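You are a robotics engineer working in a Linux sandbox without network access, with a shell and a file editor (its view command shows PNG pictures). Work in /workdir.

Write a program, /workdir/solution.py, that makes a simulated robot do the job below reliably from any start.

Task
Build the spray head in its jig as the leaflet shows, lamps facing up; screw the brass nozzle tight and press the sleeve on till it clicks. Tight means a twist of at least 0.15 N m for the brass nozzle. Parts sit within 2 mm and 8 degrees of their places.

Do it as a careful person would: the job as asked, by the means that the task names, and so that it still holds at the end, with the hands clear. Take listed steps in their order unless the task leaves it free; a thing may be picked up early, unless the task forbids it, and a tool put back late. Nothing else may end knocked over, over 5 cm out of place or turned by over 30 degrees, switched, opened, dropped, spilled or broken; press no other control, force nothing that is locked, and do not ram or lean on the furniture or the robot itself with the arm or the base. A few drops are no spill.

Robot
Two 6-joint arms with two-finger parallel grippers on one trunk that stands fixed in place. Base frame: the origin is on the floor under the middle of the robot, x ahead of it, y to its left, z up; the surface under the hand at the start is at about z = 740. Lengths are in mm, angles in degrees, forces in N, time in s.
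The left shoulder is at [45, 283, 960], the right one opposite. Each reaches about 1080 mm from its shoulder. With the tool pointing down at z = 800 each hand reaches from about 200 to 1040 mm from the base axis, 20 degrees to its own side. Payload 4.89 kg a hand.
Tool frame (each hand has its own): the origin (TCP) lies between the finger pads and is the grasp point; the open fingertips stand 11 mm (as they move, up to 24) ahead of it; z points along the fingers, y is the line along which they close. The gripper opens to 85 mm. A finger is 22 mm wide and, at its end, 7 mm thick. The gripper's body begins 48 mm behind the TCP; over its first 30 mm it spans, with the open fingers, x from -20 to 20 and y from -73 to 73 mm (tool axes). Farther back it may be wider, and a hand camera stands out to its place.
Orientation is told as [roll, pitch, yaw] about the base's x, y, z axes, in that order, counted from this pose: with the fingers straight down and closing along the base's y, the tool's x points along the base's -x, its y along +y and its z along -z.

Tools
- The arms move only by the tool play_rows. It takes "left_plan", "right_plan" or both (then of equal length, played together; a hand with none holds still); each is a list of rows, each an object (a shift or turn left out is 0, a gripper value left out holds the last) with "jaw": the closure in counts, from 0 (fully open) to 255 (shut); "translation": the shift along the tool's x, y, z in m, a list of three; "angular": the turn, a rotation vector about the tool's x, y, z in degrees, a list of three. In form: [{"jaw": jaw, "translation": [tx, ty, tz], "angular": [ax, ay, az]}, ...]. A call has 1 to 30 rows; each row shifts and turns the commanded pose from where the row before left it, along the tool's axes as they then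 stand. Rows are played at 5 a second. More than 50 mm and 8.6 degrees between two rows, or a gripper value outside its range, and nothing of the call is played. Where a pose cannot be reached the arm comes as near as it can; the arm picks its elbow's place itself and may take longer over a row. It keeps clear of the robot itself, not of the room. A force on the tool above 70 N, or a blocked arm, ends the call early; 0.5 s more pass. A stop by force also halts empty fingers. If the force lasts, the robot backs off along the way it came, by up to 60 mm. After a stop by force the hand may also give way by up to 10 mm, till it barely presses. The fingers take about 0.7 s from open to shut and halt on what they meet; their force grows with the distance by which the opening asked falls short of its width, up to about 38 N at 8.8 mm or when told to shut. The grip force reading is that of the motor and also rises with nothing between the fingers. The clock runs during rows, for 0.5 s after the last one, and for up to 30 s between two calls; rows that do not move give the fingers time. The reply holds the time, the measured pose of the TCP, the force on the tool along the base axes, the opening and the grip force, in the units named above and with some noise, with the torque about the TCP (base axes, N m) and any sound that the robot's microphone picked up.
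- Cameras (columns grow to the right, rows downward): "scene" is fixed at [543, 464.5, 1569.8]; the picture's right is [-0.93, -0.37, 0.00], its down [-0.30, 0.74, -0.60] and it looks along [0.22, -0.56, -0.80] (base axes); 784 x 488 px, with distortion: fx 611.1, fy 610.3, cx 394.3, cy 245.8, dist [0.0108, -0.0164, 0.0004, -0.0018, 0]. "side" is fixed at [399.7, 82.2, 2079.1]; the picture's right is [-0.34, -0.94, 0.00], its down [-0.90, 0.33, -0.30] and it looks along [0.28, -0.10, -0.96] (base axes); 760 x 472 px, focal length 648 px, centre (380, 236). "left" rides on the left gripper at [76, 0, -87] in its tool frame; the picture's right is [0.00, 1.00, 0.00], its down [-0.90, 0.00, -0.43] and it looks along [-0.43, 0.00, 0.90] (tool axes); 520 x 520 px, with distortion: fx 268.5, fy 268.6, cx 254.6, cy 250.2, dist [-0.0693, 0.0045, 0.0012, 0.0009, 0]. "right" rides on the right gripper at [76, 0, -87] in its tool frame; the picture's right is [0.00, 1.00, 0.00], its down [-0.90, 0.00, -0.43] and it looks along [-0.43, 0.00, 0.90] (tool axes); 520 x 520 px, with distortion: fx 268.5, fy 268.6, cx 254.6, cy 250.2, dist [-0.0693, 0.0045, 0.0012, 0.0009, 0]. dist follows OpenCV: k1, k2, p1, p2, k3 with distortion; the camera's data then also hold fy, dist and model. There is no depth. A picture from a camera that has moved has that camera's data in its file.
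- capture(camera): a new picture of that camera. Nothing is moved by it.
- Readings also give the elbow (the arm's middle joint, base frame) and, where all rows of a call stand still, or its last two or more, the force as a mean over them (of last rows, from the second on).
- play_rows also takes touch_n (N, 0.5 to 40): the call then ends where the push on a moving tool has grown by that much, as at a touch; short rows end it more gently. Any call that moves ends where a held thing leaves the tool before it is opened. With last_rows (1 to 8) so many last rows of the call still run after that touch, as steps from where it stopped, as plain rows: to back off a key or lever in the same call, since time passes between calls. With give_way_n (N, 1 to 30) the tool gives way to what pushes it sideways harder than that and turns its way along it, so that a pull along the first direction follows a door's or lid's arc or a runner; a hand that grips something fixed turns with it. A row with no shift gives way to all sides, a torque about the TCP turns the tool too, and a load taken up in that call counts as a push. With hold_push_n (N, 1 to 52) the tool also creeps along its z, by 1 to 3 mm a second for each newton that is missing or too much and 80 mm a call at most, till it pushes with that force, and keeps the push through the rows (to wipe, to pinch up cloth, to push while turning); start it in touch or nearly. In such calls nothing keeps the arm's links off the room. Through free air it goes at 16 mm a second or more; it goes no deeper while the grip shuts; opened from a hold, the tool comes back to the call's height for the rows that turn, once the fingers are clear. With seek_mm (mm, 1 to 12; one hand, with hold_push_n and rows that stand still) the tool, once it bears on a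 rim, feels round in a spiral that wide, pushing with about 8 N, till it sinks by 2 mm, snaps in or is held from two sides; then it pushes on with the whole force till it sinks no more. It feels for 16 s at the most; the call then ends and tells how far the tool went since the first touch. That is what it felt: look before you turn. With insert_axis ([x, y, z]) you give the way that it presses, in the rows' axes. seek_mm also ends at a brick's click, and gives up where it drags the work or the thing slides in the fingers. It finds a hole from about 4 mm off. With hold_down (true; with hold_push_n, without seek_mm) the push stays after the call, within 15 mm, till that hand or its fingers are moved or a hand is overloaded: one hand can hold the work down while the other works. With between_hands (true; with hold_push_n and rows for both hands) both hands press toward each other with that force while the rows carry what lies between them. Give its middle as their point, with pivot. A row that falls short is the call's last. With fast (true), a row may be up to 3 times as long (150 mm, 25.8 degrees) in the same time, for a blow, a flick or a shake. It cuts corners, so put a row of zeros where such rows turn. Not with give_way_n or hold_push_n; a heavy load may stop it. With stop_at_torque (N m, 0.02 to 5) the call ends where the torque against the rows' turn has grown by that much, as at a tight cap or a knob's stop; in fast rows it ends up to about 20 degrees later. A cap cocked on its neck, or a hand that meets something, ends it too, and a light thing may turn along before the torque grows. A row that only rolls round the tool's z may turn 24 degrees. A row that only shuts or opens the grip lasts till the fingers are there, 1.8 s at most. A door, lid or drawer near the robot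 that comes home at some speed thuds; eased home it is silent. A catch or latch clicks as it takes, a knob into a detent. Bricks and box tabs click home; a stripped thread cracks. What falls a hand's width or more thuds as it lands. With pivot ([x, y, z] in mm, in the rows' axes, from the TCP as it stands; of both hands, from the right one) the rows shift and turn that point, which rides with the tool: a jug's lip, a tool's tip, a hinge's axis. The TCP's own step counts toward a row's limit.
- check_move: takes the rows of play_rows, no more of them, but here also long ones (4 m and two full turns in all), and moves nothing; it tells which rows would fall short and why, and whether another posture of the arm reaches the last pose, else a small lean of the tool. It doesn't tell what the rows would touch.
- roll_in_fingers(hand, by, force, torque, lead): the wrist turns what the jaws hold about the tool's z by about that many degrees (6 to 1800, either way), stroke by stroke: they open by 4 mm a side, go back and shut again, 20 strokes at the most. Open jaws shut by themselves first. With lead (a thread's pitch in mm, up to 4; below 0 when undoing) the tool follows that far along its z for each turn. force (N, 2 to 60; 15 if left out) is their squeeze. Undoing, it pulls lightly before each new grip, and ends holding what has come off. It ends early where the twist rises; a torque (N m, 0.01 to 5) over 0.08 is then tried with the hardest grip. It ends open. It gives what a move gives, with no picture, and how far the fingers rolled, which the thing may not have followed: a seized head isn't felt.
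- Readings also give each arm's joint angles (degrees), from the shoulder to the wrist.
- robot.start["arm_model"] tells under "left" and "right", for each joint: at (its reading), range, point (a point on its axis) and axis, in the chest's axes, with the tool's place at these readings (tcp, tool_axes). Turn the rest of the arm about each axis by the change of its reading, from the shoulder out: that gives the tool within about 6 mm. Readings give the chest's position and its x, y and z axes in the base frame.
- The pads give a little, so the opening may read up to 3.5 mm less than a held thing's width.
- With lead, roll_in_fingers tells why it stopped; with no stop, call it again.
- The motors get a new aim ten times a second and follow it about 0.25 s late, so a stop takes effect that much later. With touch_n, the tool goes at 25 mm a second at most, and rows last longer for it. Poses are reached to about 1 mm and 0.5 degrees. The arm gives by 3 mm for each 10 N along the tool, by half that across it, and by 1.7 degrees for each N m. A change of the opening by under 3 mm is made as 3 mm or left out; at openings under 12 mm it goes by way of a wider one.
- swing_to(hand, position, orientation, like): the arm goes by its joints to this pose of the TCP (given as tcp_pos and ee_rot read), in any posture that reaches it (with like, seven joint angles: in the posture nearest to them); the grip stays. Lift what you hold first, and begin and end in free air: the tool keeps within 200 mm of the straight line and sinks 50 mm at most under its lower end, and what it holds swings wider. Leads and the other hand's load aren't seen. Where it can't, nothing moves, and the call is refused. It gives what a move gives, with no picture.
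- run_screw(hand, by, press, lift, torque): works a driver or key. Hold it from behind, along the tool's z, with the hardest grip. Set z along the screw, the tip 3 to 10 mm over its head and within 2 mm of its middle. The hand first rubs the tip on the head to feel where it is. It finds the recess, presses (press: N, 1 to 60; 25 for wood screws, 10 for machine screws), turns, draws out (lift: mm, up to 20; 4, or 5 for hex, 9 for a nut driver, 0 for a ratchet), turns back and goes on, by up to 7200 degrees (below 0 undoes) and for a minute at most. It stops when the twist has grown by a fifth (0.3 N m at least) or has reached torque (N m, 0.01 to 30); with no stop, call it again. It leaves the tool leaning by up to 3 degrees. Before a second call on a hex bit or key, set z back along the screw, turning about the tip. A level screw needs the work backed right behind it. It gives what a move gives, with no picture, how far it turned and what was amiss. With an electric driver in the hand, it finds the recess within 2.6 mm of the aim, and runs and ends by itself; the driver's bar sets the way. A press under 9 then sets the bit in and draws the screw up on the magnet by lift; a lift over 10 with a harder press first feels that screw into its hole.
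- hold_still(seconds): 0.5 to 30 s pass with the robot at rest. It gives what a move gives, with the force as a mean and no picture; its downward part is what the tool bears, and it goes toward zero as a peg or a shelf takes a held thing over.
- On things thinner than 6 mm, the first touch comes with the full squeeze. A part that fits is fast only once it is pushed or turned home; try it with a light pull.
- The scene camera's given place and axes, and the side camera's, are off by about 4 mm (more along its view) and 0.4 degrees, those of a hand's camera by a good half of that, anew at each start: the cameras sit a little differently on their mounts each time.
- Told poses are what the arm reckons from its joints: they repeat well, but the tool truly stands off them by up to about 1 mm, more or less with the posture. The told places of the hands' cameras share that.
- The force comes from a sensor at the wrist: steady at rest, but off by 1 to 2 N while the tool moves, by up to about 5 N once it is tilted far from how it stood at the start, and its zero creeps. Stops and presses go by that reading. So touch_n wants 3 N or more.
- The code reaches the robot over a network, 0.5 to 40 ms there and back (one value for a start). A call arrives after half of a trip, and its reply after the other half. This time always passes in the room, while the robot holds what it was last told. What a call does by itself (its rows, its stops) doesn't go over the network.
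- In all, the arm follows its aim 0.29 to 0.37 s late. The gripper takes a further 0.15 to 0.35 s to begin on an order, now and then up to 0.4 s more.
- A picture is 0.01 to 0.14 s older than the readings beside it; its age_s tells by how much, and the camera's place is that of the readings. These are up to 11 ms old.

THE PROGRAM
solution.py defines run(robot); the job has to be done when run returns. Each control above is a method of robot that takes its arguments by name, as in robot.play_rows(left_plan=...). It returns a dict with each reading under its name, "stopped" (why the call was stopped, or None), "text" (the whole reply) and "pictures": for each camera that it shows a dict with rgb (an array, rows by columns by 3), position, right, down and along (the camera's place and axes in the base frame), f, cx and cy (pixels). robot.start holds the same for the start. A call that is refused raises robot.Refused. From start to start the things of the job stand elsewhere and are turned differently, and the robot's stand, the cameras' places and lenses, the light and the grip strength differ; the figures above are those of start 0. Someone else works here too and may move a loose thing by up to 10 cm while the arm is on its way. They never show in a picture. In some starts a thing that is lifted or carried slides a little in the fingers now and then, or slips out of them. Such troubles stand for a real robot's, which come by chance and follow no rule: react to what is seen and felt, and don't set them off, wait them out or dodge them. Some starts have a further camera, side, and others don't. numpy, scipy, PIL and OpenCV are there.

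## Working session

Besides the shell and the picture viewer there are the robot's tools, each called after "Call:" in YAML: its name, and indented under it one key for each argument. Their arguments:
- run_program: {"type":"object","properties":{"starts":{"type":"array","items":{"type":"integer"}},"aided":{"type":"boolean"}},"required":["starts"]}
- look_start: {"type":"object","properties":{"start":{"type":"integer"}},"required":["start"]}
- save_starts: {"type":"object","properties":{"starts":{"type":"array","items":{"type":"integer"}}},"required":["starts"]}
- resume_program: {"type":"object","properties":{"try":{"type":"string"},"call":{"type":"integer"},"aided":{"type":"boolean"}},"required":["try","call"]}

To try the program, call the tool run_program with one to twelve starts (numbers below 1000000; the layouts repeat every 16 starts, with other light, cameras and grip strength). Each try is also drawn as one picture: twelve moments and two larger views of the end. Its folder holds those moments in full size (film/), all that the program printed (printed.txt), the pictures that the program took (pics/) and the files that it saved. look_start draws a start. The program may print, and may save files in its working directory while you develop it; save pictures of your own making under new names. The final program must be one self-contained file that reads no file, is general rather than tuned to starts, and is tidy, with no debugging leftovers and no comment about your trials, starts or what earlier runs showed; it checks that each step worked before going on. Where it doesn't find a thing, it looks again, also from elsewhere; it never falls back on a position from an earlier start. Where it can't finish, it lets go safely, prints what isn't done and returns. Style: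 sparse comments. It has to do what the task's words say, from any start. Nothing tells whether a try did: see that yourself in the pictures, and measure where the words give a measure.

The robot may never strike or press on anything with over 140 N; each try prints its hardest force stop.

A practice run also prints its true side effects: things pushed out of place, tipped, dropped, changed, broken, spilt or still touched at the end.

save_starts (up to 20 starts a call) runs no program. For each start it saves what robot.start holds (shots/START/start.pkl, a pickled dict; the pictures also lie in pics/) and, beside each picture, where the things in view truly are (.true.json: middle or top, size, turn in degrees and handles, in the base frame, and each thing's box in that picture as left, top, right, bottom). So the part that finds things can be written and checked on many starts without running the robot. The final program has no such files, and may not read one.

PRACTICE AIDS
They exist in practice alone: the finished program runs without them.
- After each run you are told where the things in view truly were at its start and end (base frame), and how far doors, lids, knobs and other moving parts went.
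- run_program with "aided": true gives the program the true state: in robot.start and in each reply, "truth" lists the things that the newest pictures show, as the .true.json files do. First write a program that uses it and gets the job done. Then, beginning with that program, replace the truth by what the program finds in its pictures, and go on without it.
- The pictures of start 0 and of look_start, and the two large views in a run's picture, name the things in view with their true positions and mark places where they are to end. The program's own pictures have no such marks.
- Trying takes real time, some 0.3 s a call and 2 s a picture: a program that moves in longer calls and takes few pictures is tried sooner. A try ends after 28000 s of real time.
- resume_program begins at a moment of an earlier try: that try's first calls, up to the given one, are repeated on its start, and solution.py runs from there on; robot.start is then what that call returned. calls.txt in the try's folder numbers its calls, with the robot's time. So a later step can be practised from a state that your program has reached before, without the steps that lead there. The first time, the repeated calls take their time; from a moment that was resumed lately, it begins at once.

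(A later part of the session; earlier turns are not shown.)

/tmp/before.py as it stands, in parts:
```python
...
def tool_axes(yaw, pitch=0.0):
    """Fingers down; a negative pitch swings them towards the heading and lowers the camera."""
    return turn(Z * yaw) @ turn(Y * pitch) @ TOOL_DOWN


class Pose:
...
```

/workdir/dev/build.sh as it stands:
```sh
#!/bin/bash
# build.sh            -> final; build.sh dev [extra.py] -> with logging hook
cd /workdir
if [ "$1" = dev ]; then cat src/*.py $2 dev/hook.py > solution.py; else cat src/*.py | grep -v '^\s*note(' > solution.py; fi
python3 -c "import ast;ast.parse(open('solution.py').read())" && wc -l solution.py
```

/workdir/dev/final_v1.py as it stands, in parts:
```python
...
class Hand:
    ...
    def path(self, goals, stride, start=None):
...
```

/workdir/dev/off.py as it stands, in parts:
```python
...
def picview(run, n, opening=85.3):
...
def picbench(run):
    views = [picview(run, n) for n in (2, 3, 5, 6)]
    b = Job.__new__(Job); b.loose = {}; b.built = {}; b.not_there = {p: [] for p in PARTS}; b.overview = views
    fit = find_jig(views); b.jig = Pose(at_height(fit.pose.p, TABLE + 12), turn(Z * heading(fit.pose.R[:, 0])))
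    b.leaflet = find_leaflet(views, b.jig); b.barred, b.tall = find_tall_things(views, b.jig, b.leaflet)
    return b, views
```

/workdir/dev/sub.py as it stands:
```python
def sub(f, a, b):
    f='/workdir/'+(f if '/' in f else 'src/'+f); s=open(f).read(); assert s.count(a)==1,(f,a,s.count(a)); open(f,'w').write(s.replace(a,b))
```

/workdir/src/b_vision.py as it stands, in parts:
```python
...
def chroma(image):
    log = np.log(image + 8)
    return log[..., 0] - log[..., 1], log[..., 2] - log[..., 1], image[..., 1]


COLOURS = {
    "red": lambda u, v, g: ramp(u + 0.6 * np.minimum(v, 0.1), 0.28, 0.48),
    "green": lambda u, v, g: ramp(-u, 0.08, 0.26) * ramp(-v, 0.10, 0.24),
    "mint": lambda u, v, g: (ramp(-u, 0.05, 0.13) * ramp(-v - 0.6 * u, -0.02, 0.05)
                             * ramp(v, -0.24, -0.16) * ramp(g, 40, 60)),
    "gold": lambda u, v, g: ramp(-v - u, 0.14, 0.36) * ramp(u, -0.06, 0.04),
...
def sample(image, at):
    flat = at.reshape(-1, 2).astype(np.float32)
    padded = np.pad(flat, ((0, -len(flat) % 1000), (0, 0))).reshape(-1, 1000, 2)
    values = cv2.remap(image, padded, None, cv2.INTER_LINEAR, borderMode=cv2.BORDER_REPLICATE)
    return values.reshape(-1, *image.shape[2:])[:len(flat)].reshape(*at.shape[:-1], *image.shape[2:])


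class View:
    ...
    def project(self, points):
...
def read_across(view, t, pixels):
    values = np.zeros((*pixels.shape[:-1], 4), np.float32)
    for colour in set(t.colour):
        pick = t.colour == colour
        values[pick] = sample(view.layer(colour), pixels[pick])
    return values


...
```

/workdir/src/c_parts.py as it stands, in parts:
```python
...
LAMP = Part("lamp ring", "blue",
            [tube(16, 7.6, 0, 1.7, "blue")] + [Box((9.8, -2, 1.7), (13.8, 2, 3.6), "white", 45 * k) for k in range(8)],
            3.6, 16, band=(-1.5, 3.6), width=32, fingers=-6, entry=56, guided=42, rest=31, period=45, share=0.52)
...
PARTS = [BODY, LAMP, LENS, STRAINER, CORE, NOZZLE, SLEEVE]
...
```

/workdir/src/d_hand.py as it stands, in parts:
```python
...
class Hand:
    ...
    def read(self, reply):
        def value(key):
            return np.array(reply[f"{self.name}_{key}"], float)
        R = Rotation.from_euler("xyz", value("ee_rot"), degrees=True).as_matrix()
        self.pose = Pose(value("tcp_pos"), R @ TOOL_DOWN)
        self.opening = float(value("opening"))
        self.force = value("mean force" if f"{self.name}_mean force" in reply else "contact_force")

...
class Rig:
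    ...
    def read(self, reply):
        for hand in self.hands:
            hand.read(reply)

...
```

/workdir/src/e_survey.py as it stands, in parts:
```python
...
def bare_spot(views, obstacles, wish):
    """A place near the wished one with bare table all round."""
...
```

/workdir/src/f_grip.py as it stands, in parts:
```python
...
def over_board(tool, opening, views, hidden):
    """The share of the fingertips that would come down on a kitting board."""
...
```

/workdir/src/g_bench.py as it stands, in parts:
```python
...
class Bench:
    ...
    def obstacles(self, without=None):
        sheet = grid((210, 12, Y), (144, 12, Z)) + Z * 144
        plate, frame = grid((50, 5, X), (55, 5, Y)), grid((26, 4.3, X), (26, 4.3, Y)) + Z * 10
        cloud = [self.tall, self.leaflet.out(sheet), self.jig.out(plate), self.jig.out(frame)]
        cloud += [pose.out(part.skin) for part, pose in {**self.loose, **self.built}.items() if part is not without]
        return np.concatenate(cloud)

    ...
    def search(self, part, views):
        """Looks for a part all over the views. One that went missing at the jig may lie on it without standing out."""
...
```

Call:
run_program:
  starts: [1001,47124,140007,250744,377769,655563,999996]
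  aided: false

```text
start 1001: the program ran to its end; ended at 467 s after 189 calls; force stops 0; side effects: none; picture: runs/026_start1001/film.png
truly, at the start (base frame, mm): head body middle [650.0, 67.0, 768.0], turned -20.0 degrees; lamp ring middle [815.0, 116.0, 760.0], turned -76.0 degrees; lens ring middle [866.0, 209.0, 756.0], turned -76.0 degrees; strainer middle [711.0, 144.0, 752.0], turned 111.0 degrees; swirl core middle [581.0, -133.0, 749.0], turned -88.0 degrees; brass nozzle middle [893.0, -115.0, 751.0], turned 12.0 degrees; head sleeve middle [879.0, -22.0, 759.0], turned -44.0 degrees; kitting board middle [783.0, -180.0, 747.0], turned -90.0 degrees; kitting board middle [840.0, 162.0, 752.0], turned -76.0 degrees
truly, at the end (base frame, mm): head body middle [783.0, -5.0, 780.0], turned 0.0 degrees; lamp ring middle [783.0, -5.0, 786.0], turned -90.0 degrees; lens ring middle [784.0, -5.0, 792.0], turned -96.0 degrees; strainer middle [784.0, -5.0, 805.0], turned 107.0 degrees; brass nozzle middle [783.0, -5.0, 818.0], turned 168.0 degrees; head sleeve middle [783.0, -5.0, 800.0], turned -149.0 degrees; kitting board middle [783.0, -180.0, 747.0], turned -90.0 degrees
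The spray head is built.

start 47124: the program ran to its end; ended at 469 s after 192 calls; force stops 0; side effects: none; picture: runs/026_start47124/film.png
truly, at the start (base frame, mm): head body middle [933.0, 100.0, 768.0], turned -85.0 degrees; lamp ring middle [758.0, 211.0, 760.0], turned -70.0 degrees; lens ring middle [798.0, 309.0, 756.0], turned -70.0 degrees; strainer middle [934.0, 149.0, 752.0], turned 97.0 degrees; swirl core middle [756.0, -130.0, 757.0], turned 105.0 degrees; brass nozzle middle [883.0, -162.0, 759.0], turned 125.0 degrees; head sleeve middle [711.0, 8.0, 759.0], turned -157.0 degrees; kitting board middle [779.0, 259.0, 752.0], turned -70.0 degrees; kitting board middle [816.0, -151.0, 747.0], turned -75.0 degrees
truly, at the end (base frame, mm): head body middle [833.0, 45.0, 780.0], turned -90.0 degrees; lamp ring middle [833.0, 45.0, 786.0], turned -91.0 degrees; lens ring middle [833.0, 45.0, 792.0], turned -94.0 degrees; strainer middle [833.0, 45.0, 805.0], turned 81.0 degrees; swirl core middle [833.0, 45.0, 821.0], turned 116.0 degrees; brass nozzle middle [833.0, 45.0, 818.0], turned 164.0 degrees; head sleeve middle [833.0, 45.0, 800.0], turned -158.0 degrees; kitting board middle [779.0, 259.0, 752.0], turned -70.0 degrees
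The spray head is built.

start 140007: the program ran to its end; ended at 455 s after 188 calls; force stops 0; side effects: none; picture: runs/026_start140007/film.png
truly, at the start (base frame, mm): head body middle [698.0, 435.0, 768.0], turned -137.0 degrees; lamp ring middle [611.0, 195.0, 760.0], turned -77.0 degrees; lens ring middle [664.0, 287.0, 756.0], turned -77.0 degrees; strainer middle [601.0, -43.0, 752.0], turned -26.0 degrees; swirl core middle [823.0, 293.0, 749.0], turned 133.0 degrees; brass nozzle middle [627.0, 96.0, 751.0], turned 86.0 degrees; head sleeve middle [611.0, -180.0, 759.0], turned 50.0 degrees; kitting board middle [733.0, -80.0, 747.0], turned -90.0 degrees; kitting board middle [638.0, 240.0, 752.0], turned -77.0 degrees
truly, at the end (base frame, mm): head body middle [733.0, 95.0, 780.0], turned -180.0 degrees; lamp ring middle [733.0, 94.0, 786.0], turned -90.0 degrees; lens ring middle [733.0, 94.0, 792.0], turned -93.0 degrees; strainer middle [733.0, 95.0, 805.0], turned -19.0 degrees; swirl core middle [733.0, 94.0, 821.0], turned 119.0 degrees; brass nozzle middle [733.0, 95.0, 818.0], turned 160.0 degrees; head sleeve middle [733.0, 95.0, 800.0], turned -146.0 degrees; kitting board middle [638.0, 240.0, 752.0], turned -77.0 degrees
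The spray head is built.

start 250744: the program ran to its end; ended at 490 s after 203 calls; force stops 0; side effects: none; picture: runs/026_start250744/film.png
truly, at the start (base frame, mm): head body middle [733.0, 82.0, 768.0], turned 179.0 degrees; lamp ring middle [726.0, 235.0, 760.0], turned -106.0 degrees; lens ring middle [817.0, 289.0, 756.0], turned -106.0 degrees; strainer middle [963.0, -172.0, 752.0], turned -74.0 degrees; swirl core middle [775.0, -165.0, 757.0], turned -44.0 degrees; brass nozzle middle [705.0, -86.0, 751.0], turned -119.0 degrees; head sleeve middle [944.0, 44.0, 759.0], turned 13.0 degrees; kitting board middle [771.0, 261.0, 752.0], turned -106.0 degrees; kitting board middle [824.0, -149.0, 747.0], turned -95.0 degrees
truly, at the end (base frame, mm): head body middle [833.0, 45.0, 780.0], turned -179.0 degrees; lamp ring middle [833.0, 45.0, 786.0], turned -135.0 degrees; lens ring middle [833.0, 45.0, 792.0], turned -122.0 degrees; strainer middle [833.0, 45.0, 805.0], turned -60.0 degrees; swirl core middle [834.0, 45.0, 821.0], turned 107.0 degrees; brass nozzle middle [833.0, 45.0, 818.0], turned -172.0 degrees; head sleeve middle [833.0, 45.0, 800.0], turned 172.0 degrees; kitting board middle [771.0, 261.0, 752.0], turned -106.0 degrees
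Setback: a part slipped out of the fingers.
The spray head is built.

start 377769: the program ran to its end; ended at 489 s after 189 calls; force stops 0; side effects: none; picture: runs/026_start377769/film.png
truly, at the start (base frame, mm): head body middle [650.0, 67.0, 768.0], turned -20.0 degrees; lamp ring middle [815.0, 116.0, 760.0], turned -76.0 degrees; lens ring middle [866.0, 209.0, 756.0], turned -76.0 degrees; strainer middle [711.0, 144.0, 752.0], turned 111.0 degrees; swirl core middle [581.0, -133.0, 749.0], turned -88.0 degrees; brass nozzle middle [893.0, -115.0, 751.0], turned 12.0 degrees; head sleeve middle [879.0, -22.0, 759.0], turned -44.0 degrees; kitting board middle [840.0, 162.0, 752.0], turned -76.0 degrees; kitting board middle [783.0, -180.0, 747.0], turned -90.0 degrees
truly, at the end (base frame, mm): head body middle [783.0, -5.0, 780.0], turned 0.0 degrees; lamp ring middle [783.0, -4.0, 786.0], turned -90.0 degrees; lens ring middle [784.0, -4.0, 792.0], turned -87.0 degrees; strainer middle [784.0, -5.0, 805.0], turned 98.0 degrees; swirl core middle [784.0, -5.0, 821.0], turned -83.0 degrees; brass nozzle middle [783.0, -5.0, 818.0], turned 174.0 degrees; head sleeve middle [783.0, -5.0, 800.0], turned -148.0 degrees; kitting board middle [783.0, -180.0, 747.0], turned -90.0 degrees
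The spray head is built.

start 655563: the program ran to its end; ended at 480 s after 203 calls; force stops 0; side effects: none; picture: runs/026_start655563/film.png
truly, at the start (base frame, mm): head body middle [969.0, 186.0, 768.0], turned 115.0 degrees; lamp ring middle [762.0, 95.0, 760.0], turned -105.0 degrees; lens ring middle [851.0, 152.0, 756.0], turned -105.0 degrees; strainer middle [943.0, -82.0, 752.0], turned 98.0 degrees; swirl core middle [785.0, -300.0, 757.0], turned -64.0 degrees; brass nozzle middle [914.0, -125.0, 751.0], turned 67.0 degrees; head sleeve middle [675.0, -191.0, 759.0], turned -62.0 degrees; kitting board middle [844.0, -254.0, 747.0], turned -98.0 degrees
truly, at the end (base frame, mm): head body middle [833.0, -55.0, 780.0], turned 90.0 degrees; lamp ring middle [833.0, -55.0, 786.0], turned -135.0 degrees; lens ring middle [834.0, -55.0, 792.0], turned -114.0 degrees; strainer middle [834.0, -55.0, 805.0], turned 95.0 degrees; swirl core middle [833.0, -55.0, 821.0], turned -54.0 degrees; brass nozzle middle [833.0, -55.0, 818.0], turned -170.0 degrees; head sleeve middle [833.0, -55.0, 800.0], turned -161.0 degrees
The spray head is built.

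start 999996: the program ran to its end; ended at 463 s after 188 calls; force stops 0; side effects: none; picture: runs/026_start999996/film.png
truly, at the start (base frame, mm): head body middle [415.0, 47.0, 768.0], turned 143.0 degrees; lamp ring middle [655.0, 134.0, 760.0], turned -89.0 degrees; lens ring middle [725.0, 213.0, 756.0], turned -89.0 degrees; strainer middle [542.0, -58.0, 752.0], turned 159.0 degrees; swirl core middle [803.0, 24.0, 749.0], turned -172.0 degrees; brass nozzle middle [581.0, -123.0, 751.0], turned -178.0 degrees; head sleeve middle [647.0, -322.0, 759.0], turned -102.0 degrees; kitting board middle [683.0, -180.0, 747.0], turned -90.0 degrees; kitting board middle [690.0, 172.0, 752.0], turned -89.0 degrees; leaflet middle [928.0, -105.0, 873.0], turned -89.0 degrees
truly, at the end (base frame, mm): head body middle [683.0, -5.0, 780.0], turned -180.0 degrees; lamp ring middle [683.0, -5.0, 786.0], turned -135.0 degrees; lens ring middle [684.0, -5.0, 792.0], turned -108.0 degrees; strainer middle [683.0, -4.0, 805.0], turned 153.0 degrees; swirl core middle [683.0, -4.0, 821.0], turned 177.0 degrees; brass nozzle middle [683.0, -5.0, 818.0], turned -168.0 degrees; head sleeve middle [683.0, -5.0, 800.0], turned -158.0 degrees; kitting board middle [683.0, -180.0, 747.0], turned -90.0 degrees; kitting board middle [690.0, 172.0, 752.0], turned -89.0 degrees
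The spray head is built.
```

```bash
grep Mem: /tmp/mem.log | awk '{printf "%s ", $3}'; echo; grep -v "Mem:\|RSS\|^[0-9][0-9]:" /tmp/mem.log | sort -rn | head -3
```

```text
grep: /tmp/mem.log: No such file or directory
grep: /tmp/mem.log: No such file or directory
```

```bash
cd /workdir; cmp solution.py dev/final_v1.py && cat >> solution.py <<'EOF'


_run = run
def run(robot):
    import resource, time
    before = resource.getrusage(resource.RUSAGE_SELF).ru_maxrss
    _run(robot)
    print("peak MB before/after", before // 1024, resource.getrusage(resource.RUSAGE_SELF).ru_maxrss // 1024, "cpu s", round(time.process_time()))
EOF
```

```text
(no output)
```

Call:
run_program:
  starts: [59]
  aided: true

```text
start 59: the program ran to its end; ended at 538 s after 219 calls; force stops 0; side effects: none; picture: runs/027_start59/film.png
truly, at the start (base frame, mm): head body middle [969.0, 186.0, 768.0], turned 115.0 degrees; lamp ring middle [762.0, 95.0, 760.0], turned -105.0 degrees; lens ring middle [851.0, 152.0, 756.0], turned -105.0 degrees; strainer middle [943.0, -82.0, 752.0], turned 98.0 degrees; swirl core middle [785.0, -300.0, 757.0], turned -64.0 degrees; brass nozzle middle [914.0, -125.0, 751.0], turned 67.0 degrees; head sleeve middle [675.0, -191.0, 759.0], turned -62.0 degrees
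truly, at the end (base frame, mm): head body middle [833.0, -55.0, 780.0], turned 91.0 degrees; lamp ring middle [834.0, -55.0, 786.0], turned -134.0 degrees; lens ring middle [833.0, -55.0, 792.0], turned -115.0 degrees; strainer middle [833.0, -55.0, 805.0], turned 87.0 degrees; swirl core middle [833.0, -55.0, 821.0], turned -50.0 degrees; brass nozzle middle [833.0, -55.0, 818.0], turned 63.0 degrees; head sleeve middle [833.0, -55.0, 800.0], turned -164.0 degrees
Setback: a part slipped out of the fingers.
The spray head is built.
peak MB before/after 99 385 cpu s 129
```

```bash
cd /workdir; cp dev/final_v1.py solution.py; md5sum solution.py; cmp solution.py runs/026_start999996/solution.py && echo same-as-tested
```

```text
49be2da72983fc7bf39d8af8dbac74b3  solution.py
same-as-tested
```

```bash
cd /workdir; grep -n "layer\|self.chroma\|\.overview" src/*.py | cut -c1-190; grep -n "def picbench" -A25 dev/off.py; grep -n "def picview" -A14 dev/off.py; head -12 dev/off.py
```

```text
src/b_vision.py:57:        self.chroma = chroma(cv2.GaussianBlur(self.image, (0, 0), 0.6))
src/b_vision.py:58:        self.layers = {}
src/b_vision.py:60:    def layer(self, colour):
src/b_vision.py:62:        if colour not in self.layers:
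src/b_vision.py:63:            like = COLOURS[colour](*self.chroma)
src/b_vision.py:66:            self.layers[colour] = np.dstack([self.image, like]).astype(np.float32)
src/b_vision.py:67:        return self.layers[colour]
src/b_vision.py:133:        values[pick] = sample(view.layer(colour), pixels[pick])
src/e_survey.py:48:        like, eye = view.layer(colour)[..., 3], view.camera.p
src/e_survey.py:72:    like = np.max([from_above(v, cv2.blur(v.layer(colour)[..., 3], (3, 3))) for v in views], axis=0)
src/e_survey.py:127:    bright = [cv2.GaussianBlur(v.layer("white")[..., 3] * ramp(v.image[..., 1], 110, 200), (0, 0), 1.2) for v in views]
src/f_grip.py:66:    grey = [np.where(v.sees(ends, hidden), sample(v.layer("white"), v.project(ends))[:, 3], np.nan) for v in views]
src/g_bench.py:16:        self.loose, self.built, self.overview = {}, {}, []
src/g_bench.py:96:        self.overview = views
src/h_job.py:107:        spot = bare_spot(self.overview, np.vstack([points, *self.failed_spots]), np.array([560, 130 * hand.side, TABLE]))
124:def picbench(run):
125-    views = [picview(run, n) for n in (2, 3, 5, 6)]
126-    b = Job.__new__(Job); b.loose = {}; b.built = {}; b.not_there = {p: [] for p in PARTS}; b.overview = views
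127-    fit = find_jig(views); b.jig = Pose(at_height(fit.pose.p, TABLE + 12), turn(Z * heading(fit.pose.R[:, 0])))
128-    b.leaflet = find_leaflet(views, b.jig); b.barred, b.tall = find_tall_things(views, b.jig, b.leaflet)
129-    return b, views
115:def picview(run, n, opening=85.3):
116-    f = glob.glob(f'{run}/pics/{n:03d}_[lr]*.png')[0]; h = 'left' if 'left' in f else 'right'
117-    if (run, h) not in _pm:
118-        s = pickle.load(open('/workdir/shots/0/start.pkl', 'rb'))
119-        t = Pose(s[h + '_tcp_pos'], rpyR(s[h + '_ee_rot'])).inverse() @ told(s['pictures'][h])
120-        _pm[run, h] = t, calibrate_mount(loadpic(f'{run}/pics/000_{h}.png'), t)
121-    t, m = _pm[run, h]; p = loadpic(f); tool = told(p) @ t.inverse()
122-    v = View(p, tool @ m, [(gripper(opening), tool)]); v.tool = tool; v.index = n
123-    return v
124-def picbench(run):
125-    views = [picview(run, n) for n in (2, 3, 5, 6)]
126-    b = Job.__new__(Job); b.loose = {}; b.built = {}; b.not_there = {p: [] for p in PARTS}; b.overview = views
127-    fit = find_jig(views); b.jig = Pose(at_height(fit.pose.p, TABLE + 12), turn(Z * heading(fit.pose.R[:, 0])))
128-    b.leaflet = find_leaflet(views, b.jig); b.barred, b.tall = find_tall_things(views, b.jig, b.leaflet)
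129-    return b, views
import pickle, json, glob, sys, os, time
import numpy as np
np.set_printoptions(suppress=True, precision=2, linewidth=200)
for _f in sorted(glob.glob('/workdir/src/*.py')): exec(compile(open(_f).read(), _f, 'exec'))
def rpyR(a): return Rotation.from_euler('xyz', a, degrees=True).as_matrix() @ TOOL_DOWN
def told(p):
    R = np.array([p['right'], p['down'], p['along']], float).T
    return Pose(p['position'], Rotation.from_matrix(R).as_matrix())
def loadpic(f):
    p = json.load(open(f.replace('.png', '.json'))); p['rgb'] = cv2.imread(f)[:, :, ::-1].copy(); return p
def draw(view, items, scale=5, pad=14, size=None, others=()):
    ts = [trace(s, p, view, others) for s, p in items]
```

```bash
cd /workdir; cat > /tmp/same.py <<'EOF'
import resource
exec(open('/workdir/dev/off.py').read())
def note(*a): pass
def _err(*a): return ''
out=[]
for run in ['runs/026_start1001','runs/026_start999996','runs/023_start66']:
    b,views=picbench(run)
    for part in reversed(PARTS): b.search(part,views)
    out+=[b.jig.p,b.leaflet.p,bare_spot(views,b.obstacles(),np.array([560,130,740]))]+[b.loose[p].p if p in b.loose else np.zeros(3) for p in PARTS]
    out.append(np.array([over_board(Pose(b.loose[LAMP].p+(0,0,14),tool_axes(0)),40,views,[]),0,0]))
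    del b,views
np.save(sys.argv[1],np.array(out)); print('peak MB',resource.getrusage(0).ru_maxrss//1024,'cpu',round(time.process_time()))
EOF
python3 /tmp/same.py /tmp/old.npy
cat > /tmp/mem.py <<'EOF'
exec(open('dev/sub.py').read())
sub('b_vision.py','''        self.chroma = chroma(cv2.GaussianBlur(self.image, (0, 0), 0.6))
        self.layers = {}

    def layer(self, colour):
        """The picture with a fourth channel: how much each pixel looks like that colour."""
        if colour not in self.layers:
            like = COLOURS[colour](*self.chroma)
''','''        self.likenesses = {}

    def likeness(self, colour):
        """How much each pixel looks like that colour (0 to 1)."""
        if colour not in self.likenesses:
            like = COLOURS[colour](*chroma(cv2.GaussianBlur(self.image, (0, 0), 0.6)))
''')
sub('b_vision.py','''            self.layers[colour] = np.dstack([self.image, like]).astype(np.float32)
        return self.layers[colour]
''','''            self.likenesses[colour] = like.astype(np.float32)
        return self.likenesses[colour]
''')
sub('b_vision.py','''    values = np.zeros((*pixels.shape[:-1], 4), np.float32)
    for colour in set(t.colour):
        pick = t.colour == colour
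        values[pick] = sample(view.layer(colour), pixels[pick])
''','''    """Red, green, blue and the likeness to each traced point's own colour."""
    values = np.zeros((*pixels.shape[:-1], 4), np.float32)
    for colour in set(t.colour):
        pick = t.colour == colour
        values[pick, ..., :3] = sample(view.image, pixels[pick])
        values[pick, ..., 3] = sample(view.likeness(colour), pixels[pick])
''')
sub('e_survey.py','view.layer(colour)[..., 3]','view.likeness(colour)')
sub('e_survey.py','v.layer(colour)[..., 3]','v.likeness(colour)')
sub('e_survey.py','v.layer("white")[..., 3]','v.likeness("white")')
sub('f_grip.py','sample(v.layer("white"), v.project(ends))[:, 3]','sample(v.likeness("white"), v.project(ends))')
EOF
python3 /tmp/mem.py; python3 /tmp/same.py /tmp/new.npy; python3 -c "
import numpy as np; a,b=np.load('/tmp/old.npy'),np.load('/tmp/new.npy'); print('max diff',np.abs(a-b).max(), a.shape)"; grep -n "like \*=\|like -=\|like\[" src/*.py
```

```text
src/e_survey.py:57:            like *= ~covered.reshape(len(like) // 2, -1).repeat(2, 0).repeat(2, 1)Traceback (most recent call last):
  File "/tmp/same.py", line 7, in <module>
    b,views=picbench(run)
            ~~~~~~~~^^^^^
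  File "<string>", line 125, in picbench
  File "<string>", line 116, in picview
IndexError: list index out of range
Traceback (most recent call last):
  File "/tmp/same.py", line 7, in <module>
    b,views=picbench(run)
            ~~~~~~~~^^^^^
  File "<string>", line 125, in picbench
  File "<string>", line 116, in picview
IndexError: list index out of range
Traceback (most recent call last):
  File "<string>", line 2, in <module>
    import numpy as np; a,b=np.load('/tmp/old.npy'),np.load('/tmp/new.npy'); print('max diff',np.abs(a-b).max(), a.shape)
                            ~~~~~~~^^^^^^^^^^^^^^^^
FileNotFoundError: [Errno 2] No such file or directory: '/tmp/old.npy'
```

```bash
cd /workdir; for r in 026_start1001 026_start999996 023_start66; do ls runs/$r/pics | grep png | head -9 | tr '\n' ' '; echo; done
python3 - <<'EOF'
s=open('/workdir/dev/off.py').read()
s=s.replace("    views = [picview(run, n) for n in (2, 3, 5, 6)]\n    b = Job","    ns = sorted({int(os.path.basename(f)[:3]) for f in glob.glob(run + '/pics/*.png')})[1:5]\n    views = [picview(run, n) for n in ns]\n    b = Job")
s=s.replace("for _f in sorted(glob.glob('/workdir/src/*.py'))","for _f in sorted(glob.glob(os.environ.get('SRC', '/workdir/src/*.py')))")
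open('/workdir/dev/off.py','w').write(s)
EOF
SRC=/workdir/dev/final_v1.py python3 /tmp/same.py /tmp/old.npy; python3 /tmp/same.py /tmp/new.npy; python3 -c "
import numpy as np; a,b=np.load('/tmp/old.npy'),np.load('/tmp/new.npy'); print('max diff',np.abs(a-b).max(), a.shape)"
```

```text
000_left.png 000_right.png 000_scene.png 000_side.png 002_left.png 003_right.png 006_left.png 007_right.png 011_left.png 
000_left.png 000_right.png 000_scene.png 000_side.png 002_left.png 003_right.png 005_left.png 006_right.png 011_left.png 
000_left.png 000_right.png 000_scene.png 000_side.png 002_left.png 003_right.png 006_left.png 007_right.png 011_left.png 
peak MB 324 cpu 98
peak MB 184 cpu 110
max diff 0.0 (33, 3)
```

```bash
cd /workdir; dev/build.sh; grep -n "note\|_truth\|_err\|\.index\|open(\|pickle\|layer" solution.py; diff dev/final_v1.py solution.py | grep -c '^[<>]'; cp solution.py dev/final_v2.py; md5sum solution.py
```

```text
1595 solution.py
27
e4ddbbfe5bff4c70ef825ecea0f69759  solution.py
```

Call:
run_program:
  starts: [7200,7201,7203,7205,7207,7208,7210,7211,7212,7213,7214,7215]
  aided: false

```text
start 7200: the program ran to its end; ended at 472 s after 190 calls; force stops 0; side effects: none; picture: runs/028_start7200/film.png
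truly, at the start (base frame, mm): head body middle [729.0, -52.0, 768.0], turned 79.0 degrees; lamp ring middle [761.0, 179.0, 760.0], turned -99.0 degrees; lens ring middle [844.0, 245.0, 756.0], turned -99.0 degrees; strainer middle [778.0, 76.0, 752.0], turned 70.0 degrees; swirl core middle [810.0, -115.0, 746.0], turned 82.0 degrees; brass nozzle middle [698.0, 75.0, 751.0], turned 128.0 degrees; head sleeve middle [630.0, -372.0, 759.0], turned -121.0 degrees; kitting board middle [802.0, 211.0, 752.0], turned -99.0 degrees; kitting board middle [708.0, -173.0, 747.0], turned -87.0 degrees
truly, at the end (base frame, mm): head body middle [833.0, -5.0, 780.0], turned 90.0 degrees; lamp ring middle [833.0, -5.0, 786.0], turned -90.0 degrees; lens ring middle [833.0, -5.0, 792.0], turned -119.0 degrees; strainer middle [833.0, -5.0, 805.0], turned 62.0 degrees; swirl core middle [834.0, -5.0, 821.0], turned -27.0 degrees; brass nozzle middle [833.0, -5.0, 818.0], turned 147.0 degrees; head sleeve middle [833.0, -5.0, 800.0], turned -102.0 degrees; kitting board middle [708.0, -173.0, 747.0], turned -87.0 degrees; kitting board middle [802.0, 211.0, 752.0], turned -99.0 degrees
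The spray head is built.

start 7201: the program ran to its end; ended at 471 s after 188 calls; force stops 0; side effects: none; picture: runs/028_start7201/film.png
truly, at the start (base frame, mm): head body middle [719.0, 101.0, 768.0], turned -167.0 degrees; lamp ring middle [783.0, 275.0, 760.0], turned -115.0 degrees; lens ring middle [881.0, 315.0, 756.0], turned -115.0 degrees; strainer middle [710.0, 289.0, 752.0], turned -88.0 degrees; swirl core middle [914.0, 127.0, 749.0], turned 108.0 degrees; brass nozzle middle [853.0, -160.0, 759.0], turned -82.0 degrees; head sleeve middle [682.0, 9.0, 759.0], turned 14.0 degrees; kitting board middle [837.0, -93.0, 747.0], turned -86.0 degrees; kitting board middle [832.0, 294.0, 752.0], turned -115.0 degrees
truly, at the end (base frame, mm): head body middle [833.0, 95.0, 780.0], turned -180.0 degrees; lamp ring middle [834.0, 95.0, 786.0], turned -89.0 degrees; lens ring middle [834.0, 95.0, 792.0], turned -129.0 degrees; strainer middle [834.0, 95.0, 805.0], turned -99.0 degrees; swirl core middle [834.0, 95.0, 821.0], turned 104.0 degrees; brass nozzle middle [833.0, 95.0, 818.0], turned -171.0 degrees; head sleeve middle [833.0, 95.0, 800.0], turned -158.0 degrees; kitting board middle [832.0, 294.0, 752.0], turned -115.0 degrees
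The spray head is built.

start 7203: the program ran to its end; ended at 486 s after 189 calls; force stops 0; side effects: none; picture: runs/028_start7203/film.png
truly, at the start (base frame, mm): head body middle [839.0, 128.0, 768.0], turned 63.0 degrees; lamp ring middle [681.0, 158.0, 760.0], turned -85.0 degrees; lens ring middle [747.0, 242.0, 756.0], turned -85.0 degrees; strainer middle [676.0, 42.0, 752.0], turned 111.0 degrees; swirl core middle [870.0, 6.0, 749.0], turned -90.0 degrees; brass nozzle middle [797.0, -304.0, 751.0], turned -53.0 degrees; head sleeve middle [626.0, -86.0, 763.0], turned 132.0 degrees; kitting board middle [714.0, 199.0, 752.0], turned -85.0 degrees; kitting board middle [702.0, -149.0, 747.0], turned -103.0 degrees
truly, at the end (base frame, mm): head body middle [783.0, -5.0, 780.0], turned 91.0 degrees; lamp ring middle [784.0, -5.0, 786.0], turned -89.0 degrees; lens ring middle [784.0, -5.0, 792.0], turned -106.0 degrees; strainer middle [783.0, -5.0, 805.0], turned 108.0 degrees; swirl core middle [784.0, -5.0, 821.0], turned -93.0 degrees; brass nozzle middle [783.0, -5.0, 818.0], turned -172.0 degrees; head sleeve middle [783.0, -5.0, 800.0], turned -158.0 degrees; kitting board middle [714.0, 199.0, 752.0], turned -85.0 degrees; kitting board middle [702.0, -149.0, 747.0], turned -103.0 degrees
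The spray head is built.

start 7205: the program ran to its end; ended at 492 s after 189 calls; force stops 0; side effects: none; picture: runs/028_start7205/film.png
truly, at the start (base frame, mm): head body middle [827.0, 38.0, 768.0], turned 98.0 degrees; lamp ring middle [708.0, 206.0, 760.0], turned -95.0 degrees; lens ring middle [786.0, 278.0, 756.0], turned -95.0 degrees; strainer middle [847.0, 324.0, 752.0], turned 122.0 degrees; swirl core middle [580.0, 84.0, 749.0], turned -12.0 degrees; brass nozzle middle [608.0, -112.0, 751.0], turned 0.0 degrees; head sleeve middle [774.0, -216.0, 767.0], turned -96.0 degrees; kitting board middle [747.0, 241.0, 752.0], turned -95.0 degrees; kitting board middle [761.0, -143.0, 747.0], turned -106.0 degrees
truly, at the end (base frame, mm): head body middle [733.0, 45.0, 780.0], turned 90.0 degrees; lamp ring middle [734.0, 45.0, 786.0], turned -90.0 degrees; lens ring middle [734.0, 44.0, 792.0], turned -110.0 degrees; strainer middle [734.0, 44.0, 805.0], turned 86.0 degrees; swirl core middle [734.0, 44.0, 821.0], turned 2.0 degrees; brass nozzle middle [733.0, 45.0, 818.0], turned -173.0 degrees; head sleeve middle [733.0, 45.0, 800.0], turned -155.0 degrees; kitting board middle [747.0, 241.0, 752.0], turned -95.0 degrees
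The spray head is built.

start 7207: the program ran to its end; ended at 501 s after 203 calls; force stops 0; side effects: none; picture: runs/028_start7207/film.png
truly, at the start (base frame, mm): head body middle [698.0, 435.0, 768.0], turned -137.0 degrees; lamp ring middle [611.0, 195.0, 760.0], turned -77.0 degrees; lens ring middle [664.0, 287.0, 756.0], turned -77.0 degrees; strainer middle [601.0, -43.0, 752.0], turned -26.0 degrees; swirl core middle [823.0, 293.0, 749.0], turned 133.0 degrees; brass nozzle middle [627.0, 96.0, 751.0], turned 86.0 degrees; head sleeve middle [611.0, -180.0, 759.0], turned 50.0 degrees; kitting board middle [733.0, -80.0, 747.0], turned -90.0 degrees; kitting board middle [638.0, 240.0, 752.0], turned -77.0 degrees
truly, at the end (base frame, mm): head body middle [733.0, 94.0, 780.0], turned 180.0 degrees; lamp ring middle [733.0, 94.0, 786.0], turned -90.0 degrees; lens ring middle [734.0, 94.0, 792.0], turned -91.0 degrees; strainer middle [733.0, 94.0, 805.0], turned -20.0 degrees; swirl core middle [733.0, 94.0, 821.0], turned 118.0 degrees; brass nozzle middle [733.0, 94.0, 818.0], turned 162.0 degrees; head sleeve middle [733.0, 94.0, 800.0], turned 40.0 degrees; kitting board middle [638.0, 240.0, 752.0], turned -77.0 degrees
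Setback: a part slipped out of the fingers.
Setback: the head sleeve is no longer where it was.
The spray head is built.

start 7208: the program ran to its end; ended at 470 s after 188 calls; force stops 0; side effects: none; picture: runs/028_start7208/film.png
truly, at the start (base frame, mm): head body middle [733.0, 82.0, 768.0], turned 179.0 degrees; lamp ring middle [726.0, 235.0, 760.0], turned -106.0 degrees; lens ring middle [817.0, 289.0, 756.0], turned -106.0 degrees; strainer middle [963.0, -172.0, 752.0], turned -74.0 degrees; swirl core middle [775.0, -165.0, 757.0], turned -44.0 degrees; brass nozzle middle [705.0, -86.0, 751.0], turned -119.0 degrees; head sleeve middle [944.0, 44.0, 759.0], turned 13.0 degrees; kitting board middle [771.0, 261.0, 752.0], turned -106.0 degrees; kitting board middle [824.0, -149.0, 747.0], turned -95.0 degrees
truly, at the end (base frame, mm): head body middle [833.0, 45.0, 780.0], turned -179.0 degrees; lamp ring middle [834.0, 45.0, 786.0], turned -135.0 degrees; lens ring middle [834.0, 44.0, 792.0], turned -119.0 degrees; strainer middle [833.0, 45.0, 805.0], turned -63.0 degrees; swirl core middle [834.0, 44.0, 821.0], turned -28.0 degrees; brass nozzle middle [833.0, 45.0, 818.0], turned -174.0 degrees; head sleeve middle [833.0, 45.0, 800.0], turned 154.0 degrees; kitting board middle [771.0, 261.0, 752.0], turned -106.0 degrees
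The spray head is built.

start 7210: the program ran to its end; ended at 491 s after 201 calls; force stops 0; side effects: none; picture: runs/028_start7210/film.png
truly, at the start (base frame, mm): head body middle [965.0, 156.0, 768.0], turned 137.0 degrees; lamp ring middle [679.0, 76.0, 760.0], turned -120.0 degrees; lens ring middle [780.0, 107.0, 756.0], turned -120.0 degrees; strainer middle [647.0, -221.0, 752.0], turned -143.0 degrees; swirl core middle [766.0, -185.0, 749.0], turned 13.0 degrees; brass nozzle middle [796.0, -298.0, 759.0], turned -58.0 degrees; head sleeve middle [637.0, -75.0, 759.0], turned 144.0 degrees; kitting board middle [729.0, 91.0, 752.0], turned -120.0 degrees; kitting board middle [782.0, -304.0, 747.0], turned -105.0 degrees
truly, at the end (base frame, mm): head body middle [783.0, -105.0, 780.0], turned 90.0 degrees; lamp ring middle [783.0, -105.0, 786.0], turned -136.0 degrees; lens ring middle [783.0, -105.0, 792.0], turned -139.0 degrees; strainer middle [783.0, -106.0, 805.0], turned -138.0 degrees; swirl core middle [783.0, -105.0, 821.0], turned -59.0 degrees; brass nozzle middle [783.0, -105.0, 818.0], turned 178.0 degrees; head sleeve middle [783.0, -105.0, 800.0], turned -159.0 degrees; kitting board middle [782.0, -304.0, 747.0], turned -105.0 degrees
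The spray head is built.

start 7211: the program ran to its end; ended at 504 s after 202 calls; force stops 0; side effects: none; picture: runs/028_start7211/film.png
truly, at the start (base frame, mm): head body middle [969.0, 186.0, 768.0], turned 115.0 degrees; lamp ring middle [762.0, 95.0, 760.0], turned -105.0 degrees; lens ring middle [851.0, 152.0, 756.0], turned -105.0 degrees; strainer middle [943.0, -82.0, 752.0], turned 98.0 degrees; swirl core middle [785.0, -300.0, 757.0], turned -64.0 degrees; brass nozzle middle [914.0, -125.0, 751.0], turned 67.0 degrees; head sleeve middle [675.0, -191.0, 759.0], turned -62.0 degrees; kitting board middle [806.0, 122.0, 752.0], turned -105.0 degrees; kitting board middle [844.0, -254.0, 747.0], turned -98.0 degrees
truly, at the end (base frame, mm): head body middle [833.0, -55.0, 780.0], turned 91.0 degrees; lamp ring middle [833.0, -55.0, 786.0], turned -134.0 degrees; lens ring middle [833.0, -55.0, 792.0], turned -118.0 degrees; strainer middle [834.0, -55.0, 805.0], turned 99.0 degrees; swirl core middle [834.0, -55.0, 821.0], turned -41.0 degrees; brass nozzle middle [833.0, -55.0, 818.0], turned -170.0 degrees; head sleeve middle [833.0, -55.0, 800.0], turned -165.0 degrees
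The spray head is built.

start 7212: the program ran to its end; ended at 482 s after 196 calls; force stops 0; side effects: none; picture: runs/028_start7212/film.png
truly, at the start (base frame, mm): head body middle [415.0, 47.0, 768.0], turned 143.0 degrees; lamp ring middle [655.0, 134.0, 760.0], turned -89.0 degrees; lens ring middle [725.0, 213.0, 756.0], turned -89.0 degrees; strainer middle [542.0, -58.0, 752.0], turned 159.0 degrees; swirl core middle [803.0, 24.0, 749.0], turned -172.0 degrees; brass nozzle middle [581.0, -123.0, 751.0], turned -178.0 degrees; head sleeve middle [647.0, -322.0, 759.0], turned -102.0 degrees; kitting board middle [683.0, -180.0, 747.0], turned -90.0 degrees; kitting board middle [690.0, 172.0, 752.0], turned -89.0 degrees
truly, at the end (base frame, mm): head body middle [683.0, -5.0, 780.0], turned -180.0 degrees; lamp ring middle [683.0, -5.0, 786.0], turned -90.0 degrees; lens ring middle [683.0, -5.0, 792.0], turned -108.0 degrees; brass nozzle middle [683.0, -5.0, 818.0], turned -171.0 degrees; head sleeve middle [683.0, -5.0, 800.0], turned -154.0 degrees; kitting board middle [683.0, -180.0, 747.0], turned -90.0 degrees; kitting board middle [690.0, 172.0, 752.0], turned -89.0 degrees
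The spray head is built.

start 7213: the program ran to its end; ended at 478 s after 189 calls; force stops 0; side effects: none; picture: runs/028_start7213/film.png
truly, at the start (base frame, mm): head body middle [946.0, 189.0, 768.0], turned -72.0 degrees; lamp ring middle [797.0, 232.0, 760.0], turned -90.0 degrees; lens ring middle [869.0, 310.0, 756.0], turned -90.0 degrees; strainer middle [759.0, 79.0, 752.0], turned 57.0 degrees; swirl core middle [722.0, 215.0, 749.0], turned -102.0 degrees; brass nozzle middle [900.0, 41.0, 751.0], turned -50.0 degrees; head sleeve middle [683.0, 70.0, 759.0], turned -74.0 degrees; kitting board middle [833.0, -80.0, 747.0], turned -90.0 degrees; kitting board middle [833.0, 270.0, 752.0], turned -90.0 degrees
truly, at the end (base frame, mm): head body middle [833.0, 95.0, 780.0], turned -90.0 degrees; lamp ring middle [833.0, 95.0, 786.0], turned -90.0 degrees; lens ring middle [833.0, 95.0, 792.0], turned -101.0 degrees; strainer middle [834.0, 95.0, 805.0], turned 24.0 degrees; swirl core middle [834.0, 95.0, 821.0], turned -103.0 degrees; brass nozzle middle [833.0, 95.0, 818.0], turned -146.0 degrees; head sleeve middle [833.0, 95.0, 800.0], turned 160.0 degrees
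The spray head is built.

start 7214: the program ran to its end; ended at 478 s after 193 calls; force stops 0; side effects: none; picture: runs/028_start7214/film.png
truly, at the start (base frame, mm): head body middle [811.0, 161.0, 768.0], turned 21.0 degrees; lamp ring middle [648.0, 66.0, 760.0], turned -89.0 degrees; lens ring middle [719.0, 145.0, 756.0], turned -89.0 degrees; strainer middle [684.0, 5.0, 752.0], turned -164.0 degrees; swirl core middle [697.0, -379.0, 749.0], turned 11.0 degrees; brass nozzle middle [887.0, -119.0, 751.0], turned -98.0 degrees; head sleeve middle [597.0, -147.0, 759.0], turned -161.0 degrees; kitting board middle [684.0, 104.0, 752.0], turned -89.0 degrees; kitting board middle [783.0, -230.0, 747.0], turned -90.0 degrees
truly, at the end (base frame, mm): head body middle [783.0, -55.0, 780.0], turned 0.0 degrees; lamp ring middle [783.0, -55.0, 786.0], turned -91.0 degrees; lens ring middle [784.0, -55.0, 792.0], turned -103.0 degrees; strainer middle [783.0, -55.0, 805.0], turned -167.0 degrees; swirl core middle [783.0, -54.0, 821.0], turned 42.0 degrees; brass nozzle middle [783.0, -55.0, 818.0], turned 139.0 degrees; head sleeve middle [783.0, -55.0, 800.0], turned -162.0 degrees; kitting board middle [783.0, -230.0, 747.0], turned -90.0 degrees; kitting board middle [684.0, 104.0, 752.0], turned -89.0 degrees
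The spray head is built.

start 7215: the program ran to its end; ended at 478 s after 187 calls; force stops 0; side effects: none; picture: runs/028_start7215/film.png
truly, at the start (base frame, mm): head body middle [764.0, 417.0, 768.0], turned 3.0 degrees; lamp ring middle [709.0, 235.0, 760.0], turned -91.0 degrees; lens ring middle [782.0, 312.0, 756.0], turned -91.0 degrees; strainer middle [635.0, 153.0, 752.0], turned 92.0 degrees; swirl core middle [591.0, 110.0, 749.0], turned 87.0 degrees; brass nozzle middle [682.0, -25.0, 755.0], turned 82.0 degrees; head sleeve middle [840.0, 29.0, 758.0], turned -141.0 degrees; kitting board middle [745.0, 272.0, 752.0], turned -91.0 degrees; kitting board middle [726.0, -114.0, 747.0], turned -82.0 degrees
truly, at the end (base frame, mm): head body middle [733.0, 95.0, 780.0], turned 0.0 degrees; lamp ring middle [733.0, 95.0, 786.0], turned -135.0 degrees; lens ring middle [733.0, 95.0, 792.0], turned -105.0 degrees; strainer middle [733.0, 95.0, 805.0], turned 90.0 degrees; swirl core middle [733.0, 95.0, 821.0], turned 96.0 degrees; brass nozzle middle [733.0, 95.0, 818.0], turned -161.0 degrees; head sleeve middle [733.0, 95.0, 800.0], turned 32.0 degrees; kitting board middle [745.0, 272.0, 752.0], turned -91.0 degrees
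The spray head is built.
```

```bash
cd /workdir; md5sum solution.py; cmp solution.py runs/028_start7215/solution.py && echo same-as-tested; cat runs/028_*/printed.txt | sort | uniq -c
sed -i "s/^runs={.*/runs={'028_start7212':(683,-5),'028_start7207':(733,94)}/; s/195\*4/195*2/" /tmp/chk.py; python3 /tmp/chk.py | head -1
```

```text
e4ddbbfe5bff4c70ef825ecea0f69759  solution.py
same-as-tested
      1 Setback: a part slipped out of the fingers.
      1 Setback: the head sleeve is no longer where it was.
     12 The spray head is built.
[14, 14]
```

View /workdir/dev/hidden_check.png

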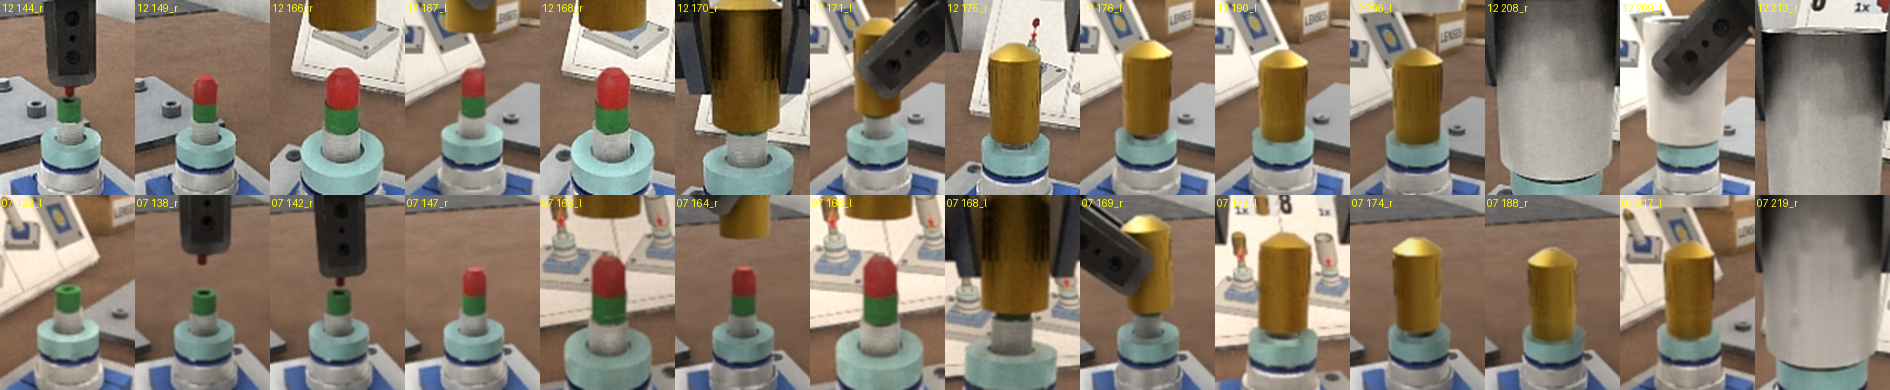

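View /workdir/runs/028_start7207/film.png

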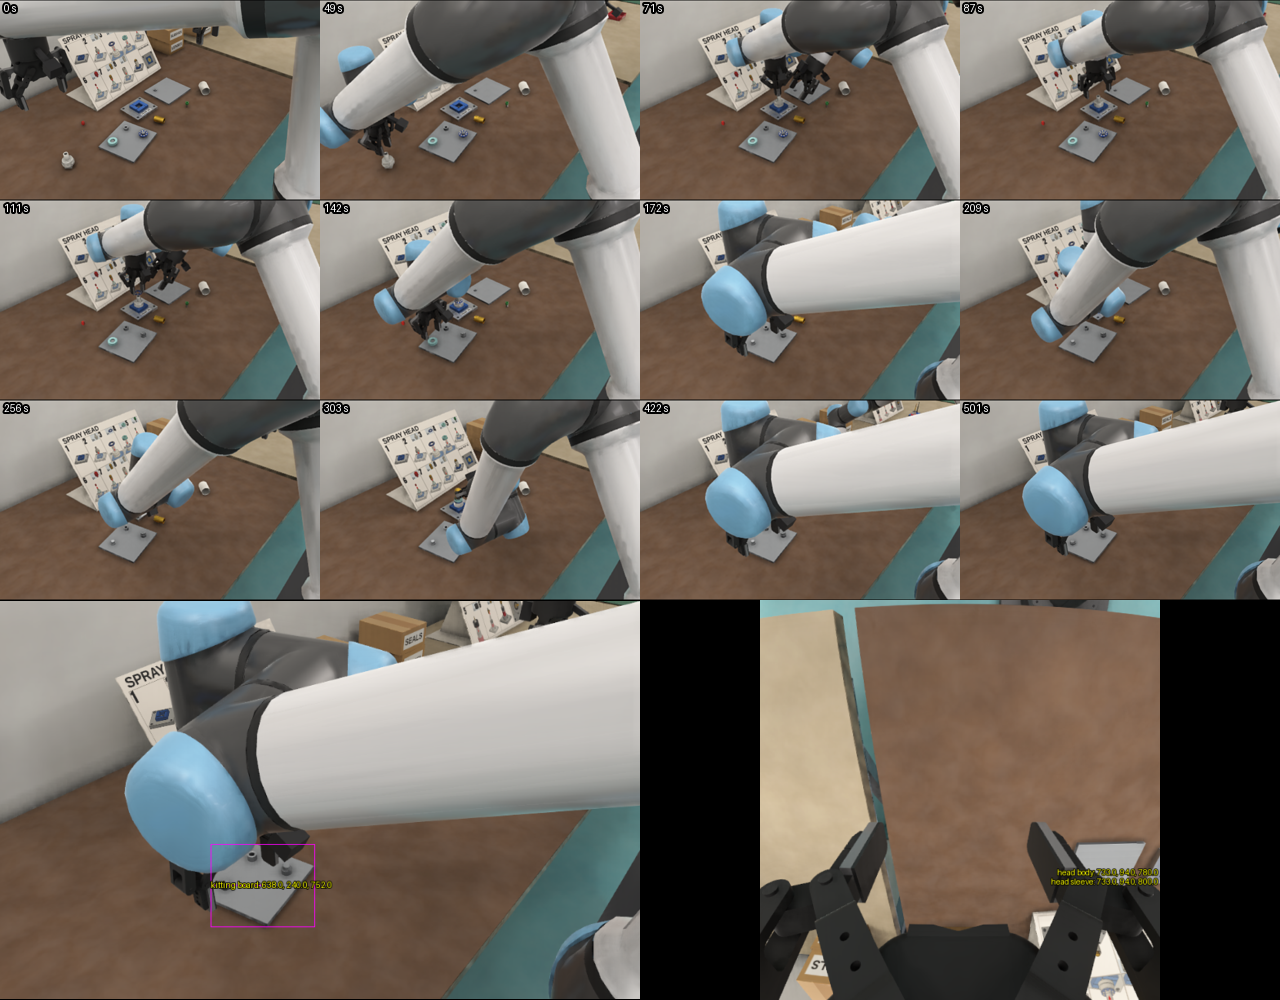

